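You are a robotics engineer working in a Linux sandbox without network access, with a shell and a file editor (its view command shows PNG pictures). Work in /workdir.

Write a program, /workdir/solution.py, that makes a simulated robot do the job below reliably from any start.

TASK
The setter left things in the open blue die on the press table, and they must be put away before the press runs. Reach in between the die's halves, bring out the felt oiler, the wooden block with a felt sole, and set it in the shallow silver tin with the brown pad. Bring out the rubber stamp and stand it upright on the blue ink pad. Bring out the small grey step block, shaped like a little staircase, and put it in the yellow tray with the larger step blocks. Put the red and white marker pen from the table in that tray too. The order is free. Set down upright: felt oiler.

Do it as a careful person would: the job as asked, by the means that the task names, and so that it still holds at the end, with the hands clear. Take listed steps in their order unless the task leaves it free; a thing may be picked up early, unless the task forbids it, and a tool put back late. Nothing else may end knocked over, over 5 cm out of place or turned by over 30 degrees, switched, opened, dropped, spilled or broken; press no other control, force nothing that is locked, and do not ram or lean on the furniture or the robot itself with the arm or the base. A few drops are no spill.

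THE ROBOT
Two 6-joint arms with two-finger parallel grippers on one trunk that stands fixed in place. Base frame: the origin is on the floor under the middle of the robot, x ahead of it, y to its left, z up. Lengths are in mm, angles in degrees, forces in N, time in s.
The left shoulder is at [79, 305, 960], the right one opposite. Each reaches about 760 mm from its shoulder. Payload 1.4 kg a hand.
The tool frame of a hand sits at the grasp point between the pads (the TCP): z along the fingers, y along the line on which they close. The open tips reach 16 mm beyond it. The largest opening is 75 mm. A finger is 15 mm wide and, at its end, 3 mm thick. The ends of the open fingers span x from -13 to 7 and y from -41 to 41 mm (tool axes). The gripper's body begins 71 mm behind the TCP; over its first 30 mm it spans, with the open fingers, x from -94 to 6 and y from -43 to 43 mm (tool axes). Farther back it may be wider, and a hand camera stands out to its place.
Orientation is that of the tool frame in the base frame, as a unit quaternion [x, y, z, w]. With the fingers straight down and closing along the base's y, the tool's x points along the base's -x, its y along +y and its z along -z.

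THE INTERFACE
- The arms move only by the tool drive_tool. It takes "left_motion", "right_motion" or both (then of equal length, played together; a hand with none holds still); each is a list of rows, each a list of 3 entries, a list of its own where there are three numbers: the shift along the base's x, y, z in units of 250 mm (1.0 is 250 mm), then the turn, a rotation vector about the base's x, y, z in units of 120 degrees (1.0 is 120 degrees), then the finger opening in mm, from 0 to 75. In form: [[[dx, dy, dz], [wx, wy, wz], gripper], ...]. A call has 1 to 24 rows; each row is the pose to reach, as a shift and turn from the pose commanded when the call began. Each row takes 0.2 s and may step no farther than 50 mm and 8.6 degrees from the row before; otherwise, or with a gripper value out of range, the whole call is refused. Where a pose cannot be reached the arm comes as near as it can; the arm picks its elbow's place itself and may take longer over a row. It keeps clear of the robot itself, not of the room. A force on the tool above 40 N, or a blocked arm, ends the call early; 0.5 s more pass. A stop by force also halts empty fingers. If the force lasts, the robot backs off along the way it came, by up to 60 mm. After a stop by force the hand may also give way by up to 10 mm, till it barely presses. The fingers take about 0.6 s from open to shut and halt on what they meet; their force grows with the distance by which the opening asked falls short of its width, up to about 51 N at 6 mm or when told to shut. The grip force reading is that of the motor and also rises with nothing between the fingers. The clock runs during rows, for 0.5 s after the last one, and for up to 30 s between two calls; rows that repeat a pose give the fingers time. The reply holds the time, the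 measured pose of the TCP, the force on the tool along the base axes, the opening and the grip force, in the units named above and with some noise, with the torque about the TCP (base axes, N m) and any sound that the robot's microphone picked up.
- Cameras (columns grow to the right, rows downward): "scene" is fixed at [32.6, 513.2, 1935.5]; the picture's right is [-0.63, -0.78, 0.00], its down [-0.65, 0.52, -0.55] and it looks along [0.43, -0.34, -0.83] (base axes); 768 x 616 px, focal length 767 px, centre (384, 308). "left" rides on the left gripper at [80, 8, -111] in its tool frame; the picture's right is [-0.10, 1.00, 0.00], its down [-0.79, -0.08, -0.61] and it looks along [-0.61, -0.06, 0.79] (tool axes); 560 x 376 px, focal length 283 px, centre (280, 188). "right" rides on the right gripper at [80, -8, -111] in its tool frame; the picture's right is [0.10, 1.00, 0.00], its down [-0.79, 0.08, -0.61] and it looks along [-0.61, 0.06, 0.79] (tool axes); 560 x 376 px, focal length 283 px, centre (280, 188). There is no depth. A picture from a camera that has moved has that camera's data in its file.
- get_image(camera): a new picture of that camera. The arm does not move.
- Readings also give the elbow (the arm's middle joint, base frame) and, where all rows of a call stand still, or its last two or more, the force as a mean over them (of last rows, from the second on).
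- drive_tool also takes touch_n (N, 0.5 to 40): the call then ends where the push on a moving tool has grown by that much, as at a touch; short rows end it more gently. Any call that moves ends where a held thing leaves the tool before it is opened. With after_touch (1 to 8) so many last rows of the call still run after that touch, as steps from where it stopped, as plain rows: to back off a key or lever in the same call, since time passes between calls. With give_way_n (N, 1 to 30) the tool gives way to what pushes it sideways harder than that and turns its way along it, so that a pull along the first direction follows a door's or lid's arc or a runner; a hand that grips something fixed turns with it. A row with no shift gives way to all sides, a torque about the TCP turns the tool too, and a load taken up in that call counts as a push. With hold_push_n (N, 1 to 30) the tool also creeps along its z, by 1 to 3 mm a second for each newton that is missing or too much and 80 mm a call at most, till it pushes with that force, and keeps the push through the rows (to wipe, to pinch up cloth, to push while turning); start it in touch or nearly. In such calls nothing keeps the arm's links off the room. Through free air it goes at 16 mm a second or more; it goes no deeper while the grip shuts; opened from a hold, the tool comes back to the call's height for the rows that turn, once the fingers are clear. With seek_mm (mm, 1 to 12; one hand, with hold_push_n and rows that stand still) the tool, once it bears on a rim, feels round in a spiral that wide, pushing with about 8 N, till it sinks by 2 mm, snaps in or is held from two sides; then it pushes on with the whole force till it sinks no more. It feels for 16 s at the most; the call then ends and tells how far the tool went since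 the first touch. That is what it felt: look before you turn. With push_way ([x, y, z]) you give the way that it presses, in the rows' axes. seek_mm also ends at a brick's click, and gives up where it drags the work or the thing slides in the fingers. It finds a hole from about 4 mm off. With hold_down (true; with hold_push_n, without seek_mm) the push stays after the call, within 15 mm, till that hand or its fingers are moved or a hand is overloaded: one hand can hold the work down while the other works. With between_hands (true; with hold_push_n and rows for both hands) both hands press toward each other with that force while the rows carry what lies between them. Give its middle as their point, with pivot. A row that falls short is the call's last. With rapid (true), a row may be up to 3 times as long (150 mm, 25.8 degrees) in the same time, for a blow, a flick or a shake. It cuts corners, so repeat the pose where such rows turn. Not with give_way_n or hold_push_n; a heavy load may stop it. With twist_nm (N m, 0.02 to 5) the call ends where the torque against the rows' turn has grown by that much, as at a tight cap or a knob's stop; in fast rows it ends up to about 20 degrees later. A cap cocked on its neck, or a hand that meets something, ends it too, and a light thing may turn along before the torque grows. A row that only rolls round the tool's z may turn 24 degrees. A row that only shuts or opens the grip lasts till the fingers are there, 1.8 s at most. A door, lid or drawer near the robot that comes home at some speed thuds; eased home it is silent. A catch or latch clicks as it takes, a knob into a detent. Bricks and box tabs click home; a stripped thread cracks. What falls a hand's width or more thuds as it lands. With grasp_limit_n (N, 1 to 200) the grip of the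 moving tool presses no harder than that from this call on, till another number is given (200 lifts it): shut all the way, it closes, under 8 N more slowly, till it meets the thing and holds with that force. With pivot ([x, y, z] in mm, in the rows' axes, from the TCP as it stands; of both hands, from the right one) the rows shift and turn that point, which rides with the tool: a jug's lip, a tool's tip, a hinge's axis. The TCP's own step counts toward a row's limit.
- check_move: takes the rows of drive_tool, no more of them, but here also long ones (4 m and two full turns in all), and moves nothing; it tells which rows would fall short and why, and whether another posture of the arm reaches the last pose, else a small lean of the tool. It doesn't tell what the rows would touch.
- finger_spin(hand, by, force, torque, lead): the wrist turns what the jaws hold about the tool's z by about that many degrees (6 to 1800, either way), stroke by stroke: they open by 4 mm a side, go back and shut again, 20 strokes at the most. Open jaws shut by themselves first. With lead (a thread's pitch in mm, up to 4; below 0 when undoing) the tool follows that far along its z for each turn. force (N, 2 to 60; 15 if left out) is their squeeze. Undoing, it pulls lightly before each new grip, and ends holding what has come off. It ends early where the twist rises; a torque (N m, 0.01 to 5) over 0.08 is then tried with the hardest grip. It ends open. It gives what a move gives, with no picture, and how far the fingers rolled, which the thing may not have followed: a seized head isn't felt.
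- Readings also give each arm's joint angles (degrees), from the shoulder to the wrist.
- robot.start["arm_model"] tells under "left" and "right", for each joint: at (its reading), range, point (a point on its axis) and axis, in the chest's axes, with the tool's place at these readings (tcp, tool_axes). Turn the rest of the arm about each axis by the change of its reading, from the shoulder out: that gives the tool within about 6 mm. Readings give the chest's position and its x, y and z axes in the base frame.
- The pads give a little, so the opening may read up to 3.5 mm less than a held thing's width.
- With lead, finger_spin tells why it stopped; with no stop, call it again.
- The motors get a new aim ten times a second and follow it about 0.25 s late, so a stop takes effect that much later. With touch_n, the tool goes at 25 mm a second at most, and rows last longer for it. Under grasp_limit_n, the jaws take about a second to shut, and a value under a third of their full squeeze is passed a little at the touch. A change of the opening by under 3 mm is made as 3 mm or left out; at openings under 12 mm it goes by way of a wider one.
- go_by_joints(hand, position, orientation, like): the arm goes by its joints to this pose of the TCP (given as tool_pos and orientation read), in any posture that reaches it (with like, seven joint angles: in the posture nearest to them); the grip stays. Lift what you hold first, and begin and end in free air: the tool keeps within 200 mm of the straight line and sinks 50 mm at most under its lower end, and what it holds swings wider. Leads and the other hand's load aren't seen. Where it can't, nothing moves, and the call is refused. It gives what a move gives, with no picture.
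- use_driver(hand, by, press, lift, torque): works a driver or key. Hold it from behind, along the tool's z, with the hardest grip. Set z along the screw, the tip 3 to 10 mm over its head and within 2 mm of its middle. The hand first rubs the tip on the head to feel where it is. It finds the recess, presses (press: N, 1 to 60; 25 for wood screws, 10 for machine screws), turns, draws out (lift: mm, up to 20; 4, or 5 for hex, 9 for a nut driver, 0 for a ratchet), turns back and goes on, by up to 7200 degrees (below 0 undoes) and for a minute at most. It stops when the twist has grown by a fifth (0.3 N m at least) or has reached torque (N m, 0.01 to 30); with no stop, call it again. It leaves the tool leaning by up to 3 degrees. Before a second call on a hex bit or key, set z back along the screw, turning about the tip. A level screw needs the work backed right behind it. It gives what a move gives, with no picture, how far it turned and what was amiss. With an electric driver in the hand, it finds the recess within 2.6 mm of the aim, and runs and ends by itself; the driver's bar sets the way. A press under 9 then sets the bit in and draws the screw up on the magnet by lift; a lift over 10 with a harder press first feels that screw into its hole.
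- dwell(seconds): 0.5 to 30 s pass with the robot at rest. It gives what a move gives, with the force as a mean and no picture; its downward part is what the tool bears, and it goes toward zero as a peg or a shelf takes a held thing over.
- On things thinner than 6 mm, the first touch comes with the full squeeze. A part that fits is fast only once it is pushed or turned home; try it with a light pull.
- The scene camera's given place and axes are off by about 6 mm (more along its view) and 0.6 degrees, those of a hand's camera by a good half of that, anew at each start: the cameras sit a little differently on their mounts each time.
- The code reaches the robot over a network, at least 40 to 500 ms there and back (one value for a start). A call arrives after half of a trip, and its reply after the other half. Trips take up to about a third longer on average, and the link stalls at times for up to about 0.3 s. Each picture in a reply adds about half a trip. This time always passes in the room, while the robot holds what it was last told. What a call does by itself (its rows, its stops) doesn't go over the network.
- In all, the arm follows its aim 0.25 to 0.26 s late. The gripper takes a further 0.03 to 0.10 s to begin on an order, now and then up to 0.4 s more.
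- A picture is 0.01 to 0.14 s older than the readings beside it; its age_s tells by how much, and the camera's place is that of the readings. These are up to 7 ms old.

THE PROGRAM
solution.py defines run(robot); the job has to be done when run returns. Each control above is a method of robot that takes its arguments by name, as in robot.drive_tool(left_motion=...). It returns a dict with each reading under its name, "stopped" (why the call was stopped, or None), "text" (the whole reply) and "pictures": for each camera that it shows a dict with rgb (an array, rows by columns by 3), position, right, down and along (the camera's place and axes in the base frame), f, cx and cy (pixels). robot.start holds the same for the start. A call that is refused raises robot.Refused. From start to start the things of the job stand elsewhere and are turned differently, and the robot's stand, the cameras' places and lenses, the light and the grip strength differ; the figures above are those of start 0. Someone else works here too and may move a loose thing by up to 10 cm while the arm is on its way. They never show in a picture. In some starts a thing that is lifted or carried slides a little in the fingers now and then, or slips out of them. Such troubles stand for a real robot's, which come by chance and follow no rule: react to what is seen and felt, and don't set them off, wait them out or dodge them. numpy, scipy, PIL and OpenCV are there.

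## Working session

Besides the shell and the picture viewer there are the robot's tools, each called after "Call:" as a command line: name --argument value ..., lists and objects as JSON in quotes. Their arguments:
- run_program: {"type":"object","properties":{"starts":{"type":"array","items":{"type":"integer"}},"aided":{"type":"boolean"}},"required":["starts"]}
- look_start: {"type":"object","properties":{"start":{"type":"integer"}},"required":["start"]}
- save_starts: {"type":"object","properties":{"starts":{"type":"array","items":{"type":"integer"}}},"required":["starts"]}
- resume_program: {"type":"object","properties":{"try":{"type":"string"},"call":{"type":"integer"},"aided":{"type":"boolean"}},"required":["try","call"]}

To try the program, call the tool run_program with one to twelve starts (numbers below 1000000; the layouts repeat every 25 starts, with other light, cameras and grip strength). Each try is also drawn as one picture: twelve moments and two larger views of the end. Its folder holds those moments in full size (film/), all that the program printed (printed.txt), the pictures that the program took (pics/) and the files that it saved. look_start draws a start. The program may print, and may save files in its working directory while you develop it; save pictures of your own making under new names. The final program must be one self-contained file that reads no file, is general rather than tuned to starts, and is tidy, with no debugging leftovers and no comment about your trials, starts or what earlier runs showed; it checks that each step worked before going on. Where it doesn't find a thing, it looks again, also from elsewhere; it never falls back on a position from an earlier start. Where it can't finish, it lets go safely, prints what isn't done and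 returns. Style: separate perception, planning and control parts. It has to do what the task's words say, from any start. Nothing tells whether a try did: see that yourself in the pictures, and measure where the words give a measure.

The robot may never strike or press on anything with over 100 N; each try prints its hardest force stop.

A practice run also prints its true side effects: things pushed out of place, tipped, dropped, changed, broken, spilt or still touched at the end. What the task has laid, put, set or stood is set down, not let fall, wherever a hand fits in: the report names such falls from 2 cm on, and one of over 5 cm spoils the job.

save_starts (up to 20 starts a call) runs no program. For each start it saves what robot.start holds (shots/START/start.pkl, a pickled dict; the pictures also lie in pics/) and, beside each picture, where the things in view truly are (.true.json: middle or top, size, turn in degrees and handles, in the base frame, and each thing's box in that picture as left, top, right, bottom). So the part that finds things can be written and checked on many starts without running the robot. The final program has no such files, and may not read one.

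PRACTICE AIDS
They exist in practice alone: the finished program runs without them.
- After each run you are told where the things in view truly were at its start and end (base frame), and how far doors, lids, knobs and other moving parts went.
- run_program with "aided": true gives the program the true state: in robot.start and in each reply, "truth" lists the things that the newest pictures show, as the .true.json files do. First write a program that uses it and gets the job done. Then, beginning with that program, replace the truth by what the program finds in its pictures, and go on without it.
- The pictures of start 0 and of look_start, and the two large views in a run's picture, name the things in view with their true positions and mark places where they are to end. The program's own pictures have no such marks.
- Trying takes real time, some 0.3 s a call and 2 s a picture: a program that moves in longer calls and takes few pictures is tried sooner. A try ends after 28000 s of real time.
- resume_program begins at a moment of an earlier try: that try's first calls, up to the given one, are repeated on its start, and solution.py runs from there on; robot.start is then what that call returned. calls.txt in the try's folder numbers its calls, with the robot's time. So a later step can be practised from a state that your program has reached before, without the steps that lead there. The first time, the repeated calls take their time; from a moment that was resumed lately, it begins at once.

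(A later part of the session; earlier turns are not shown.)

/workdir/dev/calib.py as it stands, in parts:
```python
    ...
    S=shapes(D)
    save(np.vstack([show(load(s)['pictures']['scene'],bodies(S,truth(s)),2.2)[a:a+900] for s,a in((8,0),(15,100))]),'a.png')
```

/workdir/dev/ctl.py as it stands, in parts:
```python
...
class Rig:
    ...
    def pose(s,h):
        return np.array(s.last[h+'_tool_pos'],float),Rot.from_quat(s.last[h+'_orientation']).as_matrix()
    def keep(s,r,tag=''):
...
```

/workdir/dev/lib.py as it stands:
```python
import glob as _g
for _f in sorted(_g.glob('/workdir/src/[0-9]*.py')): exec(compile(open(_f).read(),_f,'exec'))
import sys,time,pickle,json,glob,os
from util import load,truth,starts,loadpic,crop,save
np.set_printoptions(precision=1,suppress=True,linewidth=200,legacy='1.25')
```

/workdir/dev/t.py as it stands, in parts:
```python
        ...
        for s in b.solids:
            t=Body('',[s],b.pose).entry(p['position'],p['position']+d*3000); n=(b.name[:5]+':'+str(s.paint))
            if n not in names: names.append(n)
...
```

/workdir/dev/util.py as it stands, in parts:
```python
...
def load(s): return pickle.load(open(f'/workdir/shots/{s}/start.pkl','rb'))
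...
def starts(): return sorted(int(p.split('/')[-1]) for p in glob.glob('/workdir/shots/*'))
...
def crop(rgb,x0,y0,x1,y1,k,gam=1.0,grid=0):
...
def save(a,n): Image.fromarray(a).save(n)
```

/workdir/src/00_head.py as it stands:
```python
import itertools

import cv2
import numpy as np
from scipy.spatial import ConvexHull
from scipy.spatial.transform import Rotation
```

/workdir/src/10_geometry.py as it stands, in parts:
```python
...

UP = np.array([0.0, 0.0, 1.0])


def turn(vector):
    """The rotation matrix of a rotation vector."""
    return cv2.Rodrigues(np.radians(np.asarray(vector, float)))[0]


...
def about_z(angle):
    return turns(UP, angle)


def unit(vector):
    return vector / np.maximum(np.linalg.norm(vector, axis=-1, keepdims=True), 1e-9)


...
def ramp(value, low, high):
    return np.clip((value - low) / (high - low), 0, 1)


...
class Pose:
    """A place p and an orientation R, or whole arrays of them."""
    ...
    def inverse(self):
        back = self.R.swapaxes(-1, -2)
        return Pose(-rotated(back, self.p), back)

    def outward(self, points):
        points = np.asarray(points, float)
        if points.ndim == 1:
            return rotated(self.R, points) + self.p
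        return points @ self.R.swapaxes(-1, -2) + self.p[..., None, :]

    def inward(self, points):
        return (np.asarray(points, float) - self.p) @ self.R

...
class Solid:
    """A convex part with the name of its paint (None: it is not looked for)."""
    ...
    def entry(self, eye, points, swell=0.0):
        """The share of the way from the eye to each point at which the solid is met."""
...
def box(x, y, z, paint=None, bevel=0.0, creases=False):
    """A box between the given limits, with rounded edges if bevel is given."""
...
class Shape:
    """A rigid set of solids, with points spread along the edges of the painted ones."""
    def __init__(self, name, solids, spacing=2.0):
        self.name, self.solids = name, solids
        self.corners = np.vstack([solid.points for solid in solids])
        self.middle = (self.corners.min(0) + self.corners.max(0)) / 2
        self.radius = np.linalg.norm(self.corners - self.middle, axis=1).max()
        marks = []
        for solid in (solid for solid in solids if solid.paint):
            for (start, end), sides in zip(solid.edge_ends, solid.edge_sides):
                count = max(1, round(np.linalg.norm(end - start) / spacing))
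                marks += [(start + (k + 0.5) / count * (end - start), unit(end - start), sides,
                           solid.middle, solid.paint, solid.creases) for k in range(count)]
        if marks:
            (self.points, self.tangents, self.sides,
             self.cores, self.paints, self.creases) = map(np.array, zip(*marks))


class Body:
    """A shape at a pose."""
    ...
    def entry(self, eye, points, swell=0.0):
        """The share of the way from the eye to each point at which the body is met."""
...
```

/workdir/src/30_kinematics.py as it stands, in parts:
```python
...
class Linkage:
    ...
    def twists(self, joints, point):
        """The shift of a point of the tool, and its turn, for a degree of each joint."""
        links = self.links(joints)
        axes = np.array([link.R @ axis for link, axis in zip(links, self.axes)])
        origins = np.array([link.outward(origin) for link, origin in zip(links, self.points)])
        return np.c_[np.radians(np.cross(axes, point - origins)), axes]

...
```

```bash
cd /workdir/src; cat >> 20_models.py <<'E'

def hand_shape(gap, mirror):
    """What the hand's camera sees of its gripper; mirror is 1 on the left, -1 on the right."""
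    solids = [box((-94, 6), (-46, 46), (-101, -70)),
              box((-4, 6), (mirror * (gap / 2 - 36), mirror * (gap / 2 + 24)), (-72, -63))]
    tip = [(6, 0, 16), (6, 2, 15), (-1, 0, 16), (-1, 2, 15)]
    knee = [(9, 0, -12), (6, 8, -12), (-21, 0, -12), (-21, 8, -12)]
    root = [(15, 0, -66), (6, 25, -50), (6, 25, -66), (-58, 0, -66), (-58, 25, -66)]
    solids += [Solid((np.array(part) + (0, gap / 2, 0)) * (1, side, 1))
               for side in (-1, 1) for part in (tip + knee, knee + root)]
    return Shape("hand", solids)


FINGER_LINES = np.array([
    [(-3, -37.5, 12), (-44, -37.5, -46)], [(-4, 37.5, 13), (-40, 37.5, -31)],
    [(6, -39.5, 14), (6, -47.3, -12)], [(6, 39.5, 14), (6, 43.6, -8.7)],
    [(6, -48, -14), (6, -62, -49)], [(6, 45, -12), (6, 58, -45)],
    [(6, -39, 10), (6, -44.4, -60)], [(6, 39, 10), (6, 42, -60)],
    [(6, -64, -61), (-12, -62, -68)], [(6, 6, -63.5), (6, 26, -63)],
])

E
cat > 40_perception.py <<'E'

# ----------------------------------------------------------------------------
# Perception: laying the models' outlines over the pictures
# ----------------------------------------------------------------------------

# hue, the saturations over which the paint fades in and out, and its width
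HUES = {
    "tan": (70, (0.10, 0.22), (0.62, 0.80), 0.08),
    "yellow": (80, (0.42, 0.65), (3, 4), 0.18),
    "red": (32, (0.20, 0.40), (3, 4), 0.15),
    "blue": (246, (0.18, 0.33), (3, 4), 0.08),
    "teal": (217, (0.08, 0.20), (0.45, 0.60), 0.07),
}
LAYERS = ["edge cosine", "edge sine", *HUES, "grey", "white", "black", "busy", "plain"]
CHROMA = np.float32([[1, -1, 0], [1, 1, -2]]).T / np.float32([2, 6]) ** 0.5
BLURS = (6.0, 3.0, 1.5)


def blurred(image, sigma):
    return cv2.GaussianBlur(image, (0, 0), sigma)


class Guess:
    """A pose with the ways in which it may be off.

    Each twist is a shift and a turn; value tells how much of each is applied.
    """

    def __init__(self, pose, twists=(), covariance=()):
        self.start, self.twists = pose, np.reshape(twists, (-1, 6))
        self.covariance = np.reshape(covariance, (len(self.twists),) * 2)
        self.value = np.zeros(len(self.twists))

    @staticmethod
    def around(pose, spreads, axes=np.eye(3)):
        """Free along and about the given axes, by the six spreads that are not 0."""
        spreads = np.array(spreads, float)
        free = spreads > 0
        return Guess(pose, np.kron(np.eye(2), axes.T)[free], np.diag(spreads[free] ** 2))

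    @property
    def pose(self):
        twist = self.value @ self.twists
        return Pose(self.start.p + twist[:3], turn(twist[3:]) @ self.start.R)

    def motion(self, points):
        """How the points move with each freedom: points by 3 by freedoms."""
        arms = np.radians(points - self.pose.p)[:, None]
        return (self.twists[:, :3] + np.cross(self.twists[:, 3:], arms)).swapaxes(1, 2)


class Picture:
    """An image with its camera, its edges and a likelihood map for each paint."""

    def __init__(self, shot):
        self.f, self.centre = shot["f"], np.array([shot["cx"], shot["cy"]]) - 0.5
        self.size = np.array(shot["rgb"].shape[1::-1])
        self.camera = Pose(shot["position"], np.array([shot[k] for k in ("right", "down", "along")]).T)
        self.blind = np.zeros(self.size[::-1], np.uint8)
        logs = blurred(np.log(shot["rgb"].astype(np.float32) + 8), 0.7)
        light, chroma = logs.mean(2), logs @ CHROMA
        some = chroma[::4, ::4].reshape(-1, 2)
        chroma -= np.median(some[np.argsort((some ** 2).sum(1))[:len(some) // 2]], axis=0)
        self.tones = np.dstack([light, 1.5 * chroma])
        self.layers = self._layers(light, blurred(chroma, 0.8))
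        self._soft = {}

    def _layers(self, light, chroma):
        dx, dy = (cv2.Sobel(self.tones, -1, *order, scale=1 / 8) for order in ((1, 0), (0, 1)))
        xx, yy, xy = (dx * dx).sum(2), (dy * dy).sum(2), (dx * dy).sum(2)
        self.grain = max(0.012, 1.5 * np.median(xx + yy) ** 0.5)
        power = xx + yy + self.grain ** 2
        layers = [(xx - yy) / power, 2 * xy / power]
        for hue, rise, fall, width in HUES.values():
            along, off = np.moveaxis(chroma @ about_z(hue)[:2, :2].astype(np.float32), 2, 0)
            layers.append(ramp(along, *rise) * (1 - ramp(along, *fall))
                          * np.exp(-0.5 * (off / width) ** 2))
        grey = 1 - ramp(np.linalg.norm(chroma, axis=2), 0.2, 0.45)
        small = cv2.resize(light, None, fx=0.125, fy=0.125, interpolation=cv2.INTER_AREA)
        lighter = light - cv2.resize(blurred(small, 4), tuple(self.size))
        layers += [grey * (1 - ramp(light, 5.35, 5.5)), grey * ramp(lighter, 0.15, 0.5),
                   ramp(-lighter, 0.2, 0.7), grey * ramp(xx + yy, 0, 9 * self.grain ** 2), 0 * grey]
        return np.array(layers, np.float32)

    def project(self, points):
        local = self.camera.inward(points)
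        return self.centre + self.f * local[..., :2] / np.maximum(local[..., 2:], 1e-3)

    def depth(self, points):
        return self.camera.inward(points)[..., 2]

    def ray(self, pixel):
        return self.camera.R @ np.r_[(np.asarray(pixel) - self.centre) / self.f, 1]

    def shows(self, points):
        """Which points lie in the picture, outside the part that the robot covers."""
        pixels = self.project(points)
        inside = ((pixels > 3) & (pixels < self.size - 4)).all(-1) & (self.depth(points) > 30)
        column, row = pixels[inside].round().astype(int).T
        inside[inside] = self.blind[row, column] == 0
        return inside

    def cover(self, points, margin):
        """Ignore the part of the picture that the hull of the points covers."""
        hull = cv2.convexHull(self.project(points).clip(-3000, 3000).astype(np.int32))
        cv2.fillConvexPoly(self.blind, hull, 1)
        cv2.polylines(self.blind, [hull], True, 1, 2 * margin + 1)
        self._soft = {}

    def read(self, layers, pixels, blur=0.0):
        """The values of the given layers at the pixels; 0 beyond the picture."""
        if blur not in self._soft:
            soft = self.layers * (self.blind == 0)
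            soft = np.array([blurred(layer, blur) for layer in soft]) if blur else soft
            self._soft[blur] = np.pad(soft, ((0, 0), (1, 1), (1, 1))).ravel()
        width, height = self.size + 2
        column = (pixels[..., 0] + 1.5).clip(0, width - 1).astype(np.int32)
        row = (pixels[..., 1] + 1.5).clip(0, height - 1).astype(np.int32)
        return self._soft[blur][(layers * height + row) * width + column]

    def hidden(self, points, bodies):
        hidden = np.zeros(len(points), bool)
        for body in bodies:
            rest = np.flatnonzero(~hidden)
            hidden[rest] = body.entry(self.camera.p, points[rest], -0.35) < 1
        return hidden


class Outline:
    """Points on the visible edges of a shape, in its own frame.

    cores are points on the inner side of the edges, rim tells the silhouette from
    the creases, and share is the part of the whole outline that is in view.
    """

    def __init__(self, guess, points, tangents, cores, paints, rim, share=1.0):
        self.guess, self.points, self.tangents, self.cores = guess, points, tangents, cores
        self.paints, self.rim, self.share = paints, rim, share

    def __len__(self):
        return len(self.points)

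    @staticmethod
    def of_shape(picture, shape, guess, screens=(), most=300):
        pose = guess.pose
        facing = (shape.sides * (pose.inward(picture.camera.p) - shape.points)[:, None]).sum(2) > 0
        rim = facing[:, 0] != facing[:, 1]
        chosen = np.flatnonzero(rim | (shape.creases & facing.all(1)))
        points = pose.outward(shape.points[chosen])
        own = ~picture.hidden(points, [Body(shape, pose)])
        chosen, points = chosen[own], points[own]
        seen = picture.shows(points)
        seen[seen] = ~picture.hidden(points[seen], screens)
        chosen, pixels = chosen[seen], picture.project(points[seen])
        for cell in (2, 3, 4, 6, 8, 12, 16):
            kept = np.unique((pixels // cell) @ (1, 4096), return_index=True)[1]
            if len(kept) <= most:
                break
        chosen = chosen[kept]
        return Outline(guess, shape.points[chosen], shape.tangents[chosen], shape.cores[chosen],
                       shape.layers[chosen], rim[chosen], seen.mean() if len(seen) else 0.0)

    @staticmethod
    def of_lines(lines, count=20):
        shares = np.linspace(0, 1, count)[:, None, None]
        points = (lines[:, 0] + shares * (lines[:, 1] - lines[:, 0])).reshape(-1, 3)
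        tangents = np.tile(unit(lines[:, 1] - lines[:, 0]), (count, 1))
        return Outline(Guess(Pose()), points, tangents, points,
                       np.full(len(points), LAYERS.index("plain")), np.zeros(len(points), bool))

    def drawn(self, picture):
        """The points in the room, their pixels, the outward normals and the cores' pixels."""
        pose = self.guess.pose
        points = pose.outward(self.points)
        pixels, cores = picture.project(points), picture.project(pose.outward(self.cores))
        normals = unit(picture.project(points + self.tangents @ pose.R.T) - pixels)[:, ::-1] * (-1, 1)
        normals[((pixels - cores) * normals).sum(1) < 0] *= -1
        return points, pixels, normals, cores

    def probes(self, picture, blur):
        """Where to read which layer, and with what weight, to tell how well it lies."""
        _, pixels, normals, cores = self.drawn(picture)
        room = ((pixels - cores) * normals).sum(1, keepdims=True)
        inside = pixels - normals * np.minimum(1 + blur, room)
        nx, ny = normals.T
        zero = np.zeros(len(self), int)
        return (np.array([zero, zero + 1, self.paints, self.paints, self.paints]),
                np.array([pixels, pixels, inside, (pixels + cores) / 2, pixels + normals * (1 + blur)]),
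                np.array([nx * nx - ny * ny, 2 * nx * ny, zero + 0.4, zero + 0.3, self.rim * -0.6]))

    def quality(self, picture):
        """From 0 to 1: how much of the outline lies on edges and around the right paint."""
        if len(self) < 12:
            return 0.0
        layers, pixels, weights = self.probes(picture, 1.5)
        normals = self.drawn(picture)[2]
        edges = np.max([(picture.read(layers[:2], pixels[:2] + step * normals) * weights[:2]).sum(0)
                        for step in (-0.8, 0, 0.8)], axis=0).clip(0)
        painted = self.paints != LAYERS.index("plain")
        paint = picture.read(layers[2:4], pixels[2:4]).mean(0)[painted].mean() if painted.any() else 1
        return float(edges.mean() * (0.2 + 0.8 * ramp(paint, 0, 0.7)))


class Fit:
    """Moves a camera and some outlines, each within its freedoms, onto a picture's edges."""

    def __init__(self, picture, camera, outlines):
        self.picture, self.camera = picture, camera
        self.outlines = [outline for outline in outlines if len(outline)]
        self.guesses = [camera] + [outline.guess for outline in self.outlines]
        self.ends = np.cumsum([len(guess.value) for guess in self.guesses])
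        self.prior = np.linalg.inv(block_diag(*[guess.covariance for guess in self.guesses]))

    @property
    def value(self):
        return np.concatenate([guess.value for guess in self.guesses])

    @value.setter
    def value(self, value):
        for guess, part in zip(self.guesses, np.split(value, self.ends[:-1])):
            guess.value = part
        self.picture.camera = self.camera.pose

    def _linearised(self):
        """Pixels, normals, pixels per mm, and how the pixels move with the freedoms."""
        picture, parts = self.picture, []
        for k, outline in enumerate(self.outlines):
            points, pixels, normals, _ = outline.drawn(picture)
            motion = np.zeros((len(points), 3, self.ends[-1]))
            motion[..., :self.ends[0]] = -self.camera.motion(points)
            motion[..., self.ends[k]:self.ends[k + 1]] = outline.guess.motion(points)
            scale, axes = picture.f / picture.depth(points), picture.camera.R.T
            lens = axes[:2] - ((pixels - picture.centre) / picture.f)[..., None] * axes[2]
            parts.append((pixels, normals, scale, scale[:, None, None] * lens @ motion))
        return [np.concatenate(column) for column in zip(*parts)]

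    def coarse(self, blurs=BLURS, most=4000):
        """Scatter trial poses over the blurred picture and keep the best; gives its score."""
        random = np.random.default_rng(0)
        start = self.value
        _, normals, _, slopes = self._linearised()
        across = (normals[..., None] * slopes).sum(1)
        sharpness = across.T @ across / len(across)
        best, earlier = start[None], self.prior
        for blur in blurs:
            layers, pixels, weights = (np.concatenate(column, axis=1) for column in zip(
                *[outline.probes(self.picture, blur) for outline in self.outlines]))
            later = self.prior + sharpness / blur ** 2
            for information in (earlier, later):
                cells = np.sqrt(np.linalg.det(later) / np.linalg.det(information))
                count = int(np.clip(12 * cells, most / 16, most))
                noise = random.normal(size=(count, len(start))) @ np.linalg.inv(
                    np.linalg.cholesky(information))
                trials = np.vstack([best, best[np.arange(count) % len(best)] + noise])
                moves = np.float32(slopes @ (trials - start).T).transpose(2, 0, 1)
                read = self.picture.read(layers, np.float32(pixels) + moves[:, None], blur)
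                scores = (read * np.float32(weights)).sum((1, 2)) / len(normals)
                scores -= 0.002 * ((trials @ self.prior) * trials).sum(1)
                best = trials[np.argsort(-scores)[:8]]
            earlier = later
        self.value = best[0]
        return scores.max()

    def _edges(self, pixels, normals, reach):
        """The likeliest edge across each outline point, and how clear it is."""
        picture, steps = self.picture, np.arange(-reach - 1, reach + 1.01, 0.5)
        line = pixels[:, None] + steps[:, None] * normals[:, None]
        tones = np.mean([cv2.remap(picture.tones, np.float32(line + side * normals[:, None, ::-1] * (-1, 1)),
                                   None, cv2.INTER_LINEAR, borderMode=cv2.BORDER_REPLICATE)
                         for side in (-1.5, 0, 1.5)], axis=0)
        slope = np.linalg.norm(tones[:, 2:] - tones[:, :-2], axis=2)
        before, peak, after = slope[:, :-2], slope[:, 1:-1], slope[:, 2:]
        steps, line = steps[2:-2], line[:, 2:-2]
        paints, rim = (np.concatenate([getattr(outline, name) for outline in self.outlines])[:, None]
                       for name in ("paints", "rim"))
        border = (picture.read(paints, line - 2 * normals[:, None])
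                  - picture.read(paints, line + 2 * normals[:, None])).clip(0) * rim
        clarity = (peak >= np.maximum(before, after)) * peak / (peak + 3 * picture.grain) * (1 + 2 * border)
        at = np.arange(len(pixels)), (clarity * np.exp(-(steps / reach) ** 2)).argmax(1)
        bend = np.minimum(before[at] - 2 * peak[at] + after[at], -1e-6)
        offsets = steps[at[1]] + (0.25 * (before[at] - after[at]) / bend).clip(-0.5, 0.5)
        return pixels + offsets[:, None] * normals, clarity[at]

    def fine(self, reaches=(5, 4, 3, 2)):
        """Pull the outlines onto the nearest edges; gives the covariance that is left."""
        for reach in reaches:
            edges, clarity = self._edges(*self._linearised()[:2], reach)
            for _ in range(2):
                pixels, normals, scale, slopes = self._linearised()
                misses = ((edges - pixels) * normals).sum(1)
                across = (normals[..., None] * slopes).sum(1)
                weights = clarity / (1 + (3 * misses / reach) ** 2) / (4 + 2 * scale ** 2)
                information = self.prior + across.T @ (across * weights[:, None])
                self.value = self.value + np.linalg.solve(
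                    information, across.T @ (weights * misses) - self.prior @ self.value)
        return np.linalg.inv(information)

E
python - <<'E'
s=open('/workdir/src/00_head.py').read().replace('from scipy.spatial import','from scipy.linalg import block_diag\nfrom scipy.spatial import'); open('/workdir/src/00_head.py','w').write(s)
s=open('/workdir/src/10_geometry.py').read()
s=s.replace('solid.middle, solid.paint, solid.creases) for k','solid.middle, LAYERS.index(solid.paint), solid.creases) for k').replace('self.cores, self.paints, self.creases','self.cores, self.layers, self.creases')
s=s.replace('UP = np.array([0.0, 0.0, 1.0])\n','''UP = np.array([0.0, 0.0, 1.0])
LAYERS = ("edge cosine", "edge sine", "tan", "yellow", "red", "blue", "teal",
          "grey", "white", "black", "busy", "plain")
''')
open('/workdir/src/10_geometry.py','w').write(s)
s=open('/workdir/src/40_perception.py').read()
s=s.replace('LAYERS = ["edge cosine", "edge sine", *HUES, "grey", "white", "black", "busy", "plain"]\n','')
open('/workdir/src/40_perception.py','w').write(s)
E
cd ../dev; cat > fing.py <<'E'
from lib import *
pics=[]
for s in starts():
    d=load(s)
    for h,m in(('left',1),('right',-1)):
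        p=Picture(d['pictures'][h]); T=Pose(d[h+'_tool_pos'],Rotation.from_quat(d[h+'_orientation']).as_matrix())
        nom=T.inverse()@p.camera; p.nom=Pose([80,8.4*m,-110.7],nom.R); p.m=m; p.rgb=d['pictures'][h]['rgb']; p.s=s; pics.append(p)
L=FINGER_LINES.copy()
for it in range(int(sys.argv[1])):
    V=[];Q=[];acc=np.zeros((len(L),2,3)); cnt=0; E=[]
    for p in pics:
        cam=Guess.around(p.nom,[3,3,4.5,.35,.35,.35],p.nom.R); p.camera=cam.pose
        o=Outline.of_lines(L*(1,p.m,1)); f=Fit(p,cam,[o]); f.coarse(); f.fine(); p.o=o; p.q=o.quality(p)
        V.append(cam.value*[p.m,1,1,1,p.m,p.m]); Q.append(p.q)
        pts,px,n,_=o.drawn(p); e,c=f._edges(px,n,6 if it<3 else 3); miss=((e-px)*n).sum(1)
        sh=(miss*p.depth(pts)/p.f)[:,None]*(n@p.camera.R.T[:2])*(1,p.m,1)
        E.append(sh.reshape(20,len(L),3))
    E=np.median(E,0); A=np.c_[1-np.linspace(0,1,20),np.linspace(0,1,20)]
    L=L+np.einsum('kn,nlc->lkc',np.linalg.pinv(A),E)
    V=np.array(V); mv=V.mean(0); print(it,'mean',mv,'std',V.std(0),'q',np.percentile(Q,[0,10,50,90])*100,'bend',np.abs(E).max())
    # keep the mean image, with the camera at its nominal place
    nom=pics[0].nom; g=Guess.around(nom,[1]*6,nom.R); g.value=mv; loc=g.pose.inward(L.reshape(-1,3)); rays=loc/loc[:,2:]
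    L=nom.outward(rays*nom.inward(L.reshape(-1,3))[:,2:]).reshape(-1,2,3)
print(repr(L.round(1).tolist())); print(V.round(1)[:20])
ims=[]
for p in sorted(pics,key=lambda p:p.q)[:6]:
    im=crop(p.rgb,0,100,999,999,1.3,.6)
    for u in (p.o.drawn(p)[1]+.5-(0,100))*1.3: cv2.circle(im,(int(u[0]),int(u[1])),1,(255,0,0),-1)
    H=hand_shape(75,p.m)
    for so in H.solids: cv2.polylines(im,[cv2.convexHull(((p.project(so.points)-(0,100))*1.3).astype(np.int32))],True,(0,255,0))
    ims.append(im)
save(np.vstack([np.hstack(ims[i:i+2]) for i in(0,2,4)]),'a.png')
E
time python fing.py 5
```

```text
bash:  2262 Killed                     python fing.py 5

real	3m0.655s
user	0m23.800s
sys	0m45.218s
```

View /workdir/dev/a.png

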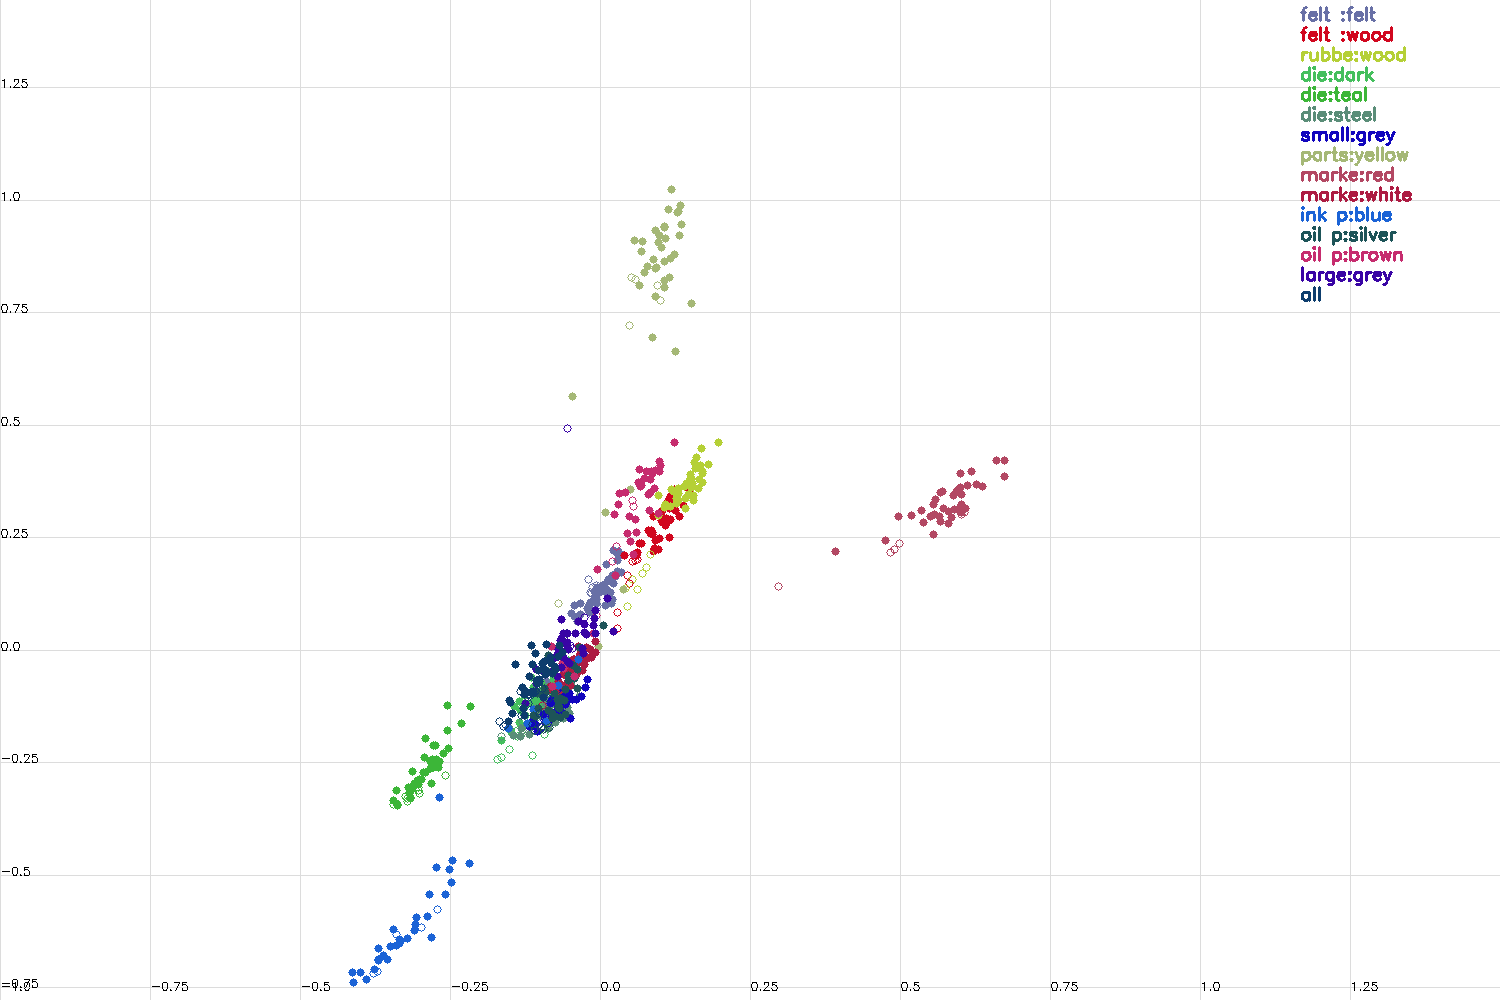

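```bash
cd /workdir/dev; free -m; sed -i 's/            E.append/XX/; s/        E.append(sh.reshape(20,len(L),3))/        E.append(sh.reshape(20,len(L),3)); p._soft={}/' fing.py; export OMP_NUM_THREADS=1 OPENBLAS_NUM_THREADS=1; time python fing.py 5
```

```text
               total        used        free      shared  buff/cache   available
Mem:            3984         275        3801          13          62        3709
Swap:              0           0           0
0 mean [-1.8 -0.3 -1.3 -0.  -0.1  0. ] std [1.9 2.1 3.6 0.1 0.1 0. ] q [53.1 61.3 70.8 77.3] bend 1.4909691210737774
1 mean [-0.  -0.2  0.3 -0.   0.   0. ] std [1.9 2.1 3.8 0.1 0.1 0. ] q [57.9 67.7 75.  81.2] bend 1.6208854216847235
2 mean [-0. -0. -0. -0.  0.  0.] std [1.9 2.1 3.8 0.1 0.1 0. ] q [57.8 68.3 76.  82.4] bend 1.6348842121554785
3 mean [-0.  -0.1  0.2 -0.   0.   0. ] std [1.9 2.2 4.  0.1 0.1 0. ] q [57.7 68.1 75.6 82. ] bend 0.6327663204644883
4 mean [-0.   0.1 -0.2 -0.   0.   0. ] std [1.9 2.1 3.9 0.1 0.1 0. ] q [59.8 68.  76.1 82.1] bend 0.6397235182847902
[[[-3.6, -35.2, 11.7], [-44.2, -35.2, -46.0]], [[-4.6, 37.6, 12.6], [-40.2, 38.8, -31.1]], [[6.5, -38.7, 14.4], [5.2, -44.8, -12.4]], [[5.6, 41.4, 13.8], [5.6, 45.4, -8.9]], [[5.3, -45.6, -14.3], [5.8, -59.7, -49.0]], [[5.4, 46.4, -12.4], [5.9, 59.6, -45.0]], [[5.1, -36.4, 9.5], [5.2, -41.1, -60.4]], [[5.3, 40.2, 9.6], [5.4, 42.2, -60.4]], [[5.6, -61.7, -61.2], [-12.0, -58.5, -67.7]], [[5.8, 7.8, -63.5], [5.5, 27.6, -63.3]]]
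[[-1.3 -1.9 -0.   0.1 -0.   0.1]
 [-3.1  1.8  2.1 -0.  -0.1 -0. ]
 [ 0.9 -1.6 -6.2  0.   0.1  0. ]
 [-0.5  0.5  3.9 -0.  -0.  -0.1]
 [-2.5 -3.4 -2.7  0.1 -0.1 -0. ]
 [ 0.3  2.1  5.2 -0.  -0.  -0. ]
 [ 4.1  1.7 -1.6 -0.   0.1 -0. ]
 [-1.9  1.1 -6.3 -0.  -0.1 -0.1]
 [ 0.3 -3.1 -2.5  0.1  0.   0. ]
 [ 0.1  0.4 -1.1 -0.   0.   0.1]
 [-2.1  0.7 -1.4 -0.  -0.1  0. ]
 [-0.5 -0.7  3.3  0.  -0.  -0.1]
 [ 2.9 -1.  -3.1  0.1  0.1 -0. ]
 [ 0.3 -2.9  4.   0.1  0.  -0. ]
 [ 1.7  4.1 -0.5 -0.1  0.1  0. ]
 [ 0.4  0.1  0.6 -0.   0.   0. ]
 [-2.3 -1.2 -2.5  0.  -0.1  0.1]
 [ 3.9  3.5 -2.  -0.1  0.2  0. ]
 [ 0.9  1.4 -4.6 -0.1  0.1  0. ]
 [ 2.7  0.6  6.8 -0.   0.1  0. ]]
real	1m48.409s
user	1m35.722s
sys	0m11.339s
```

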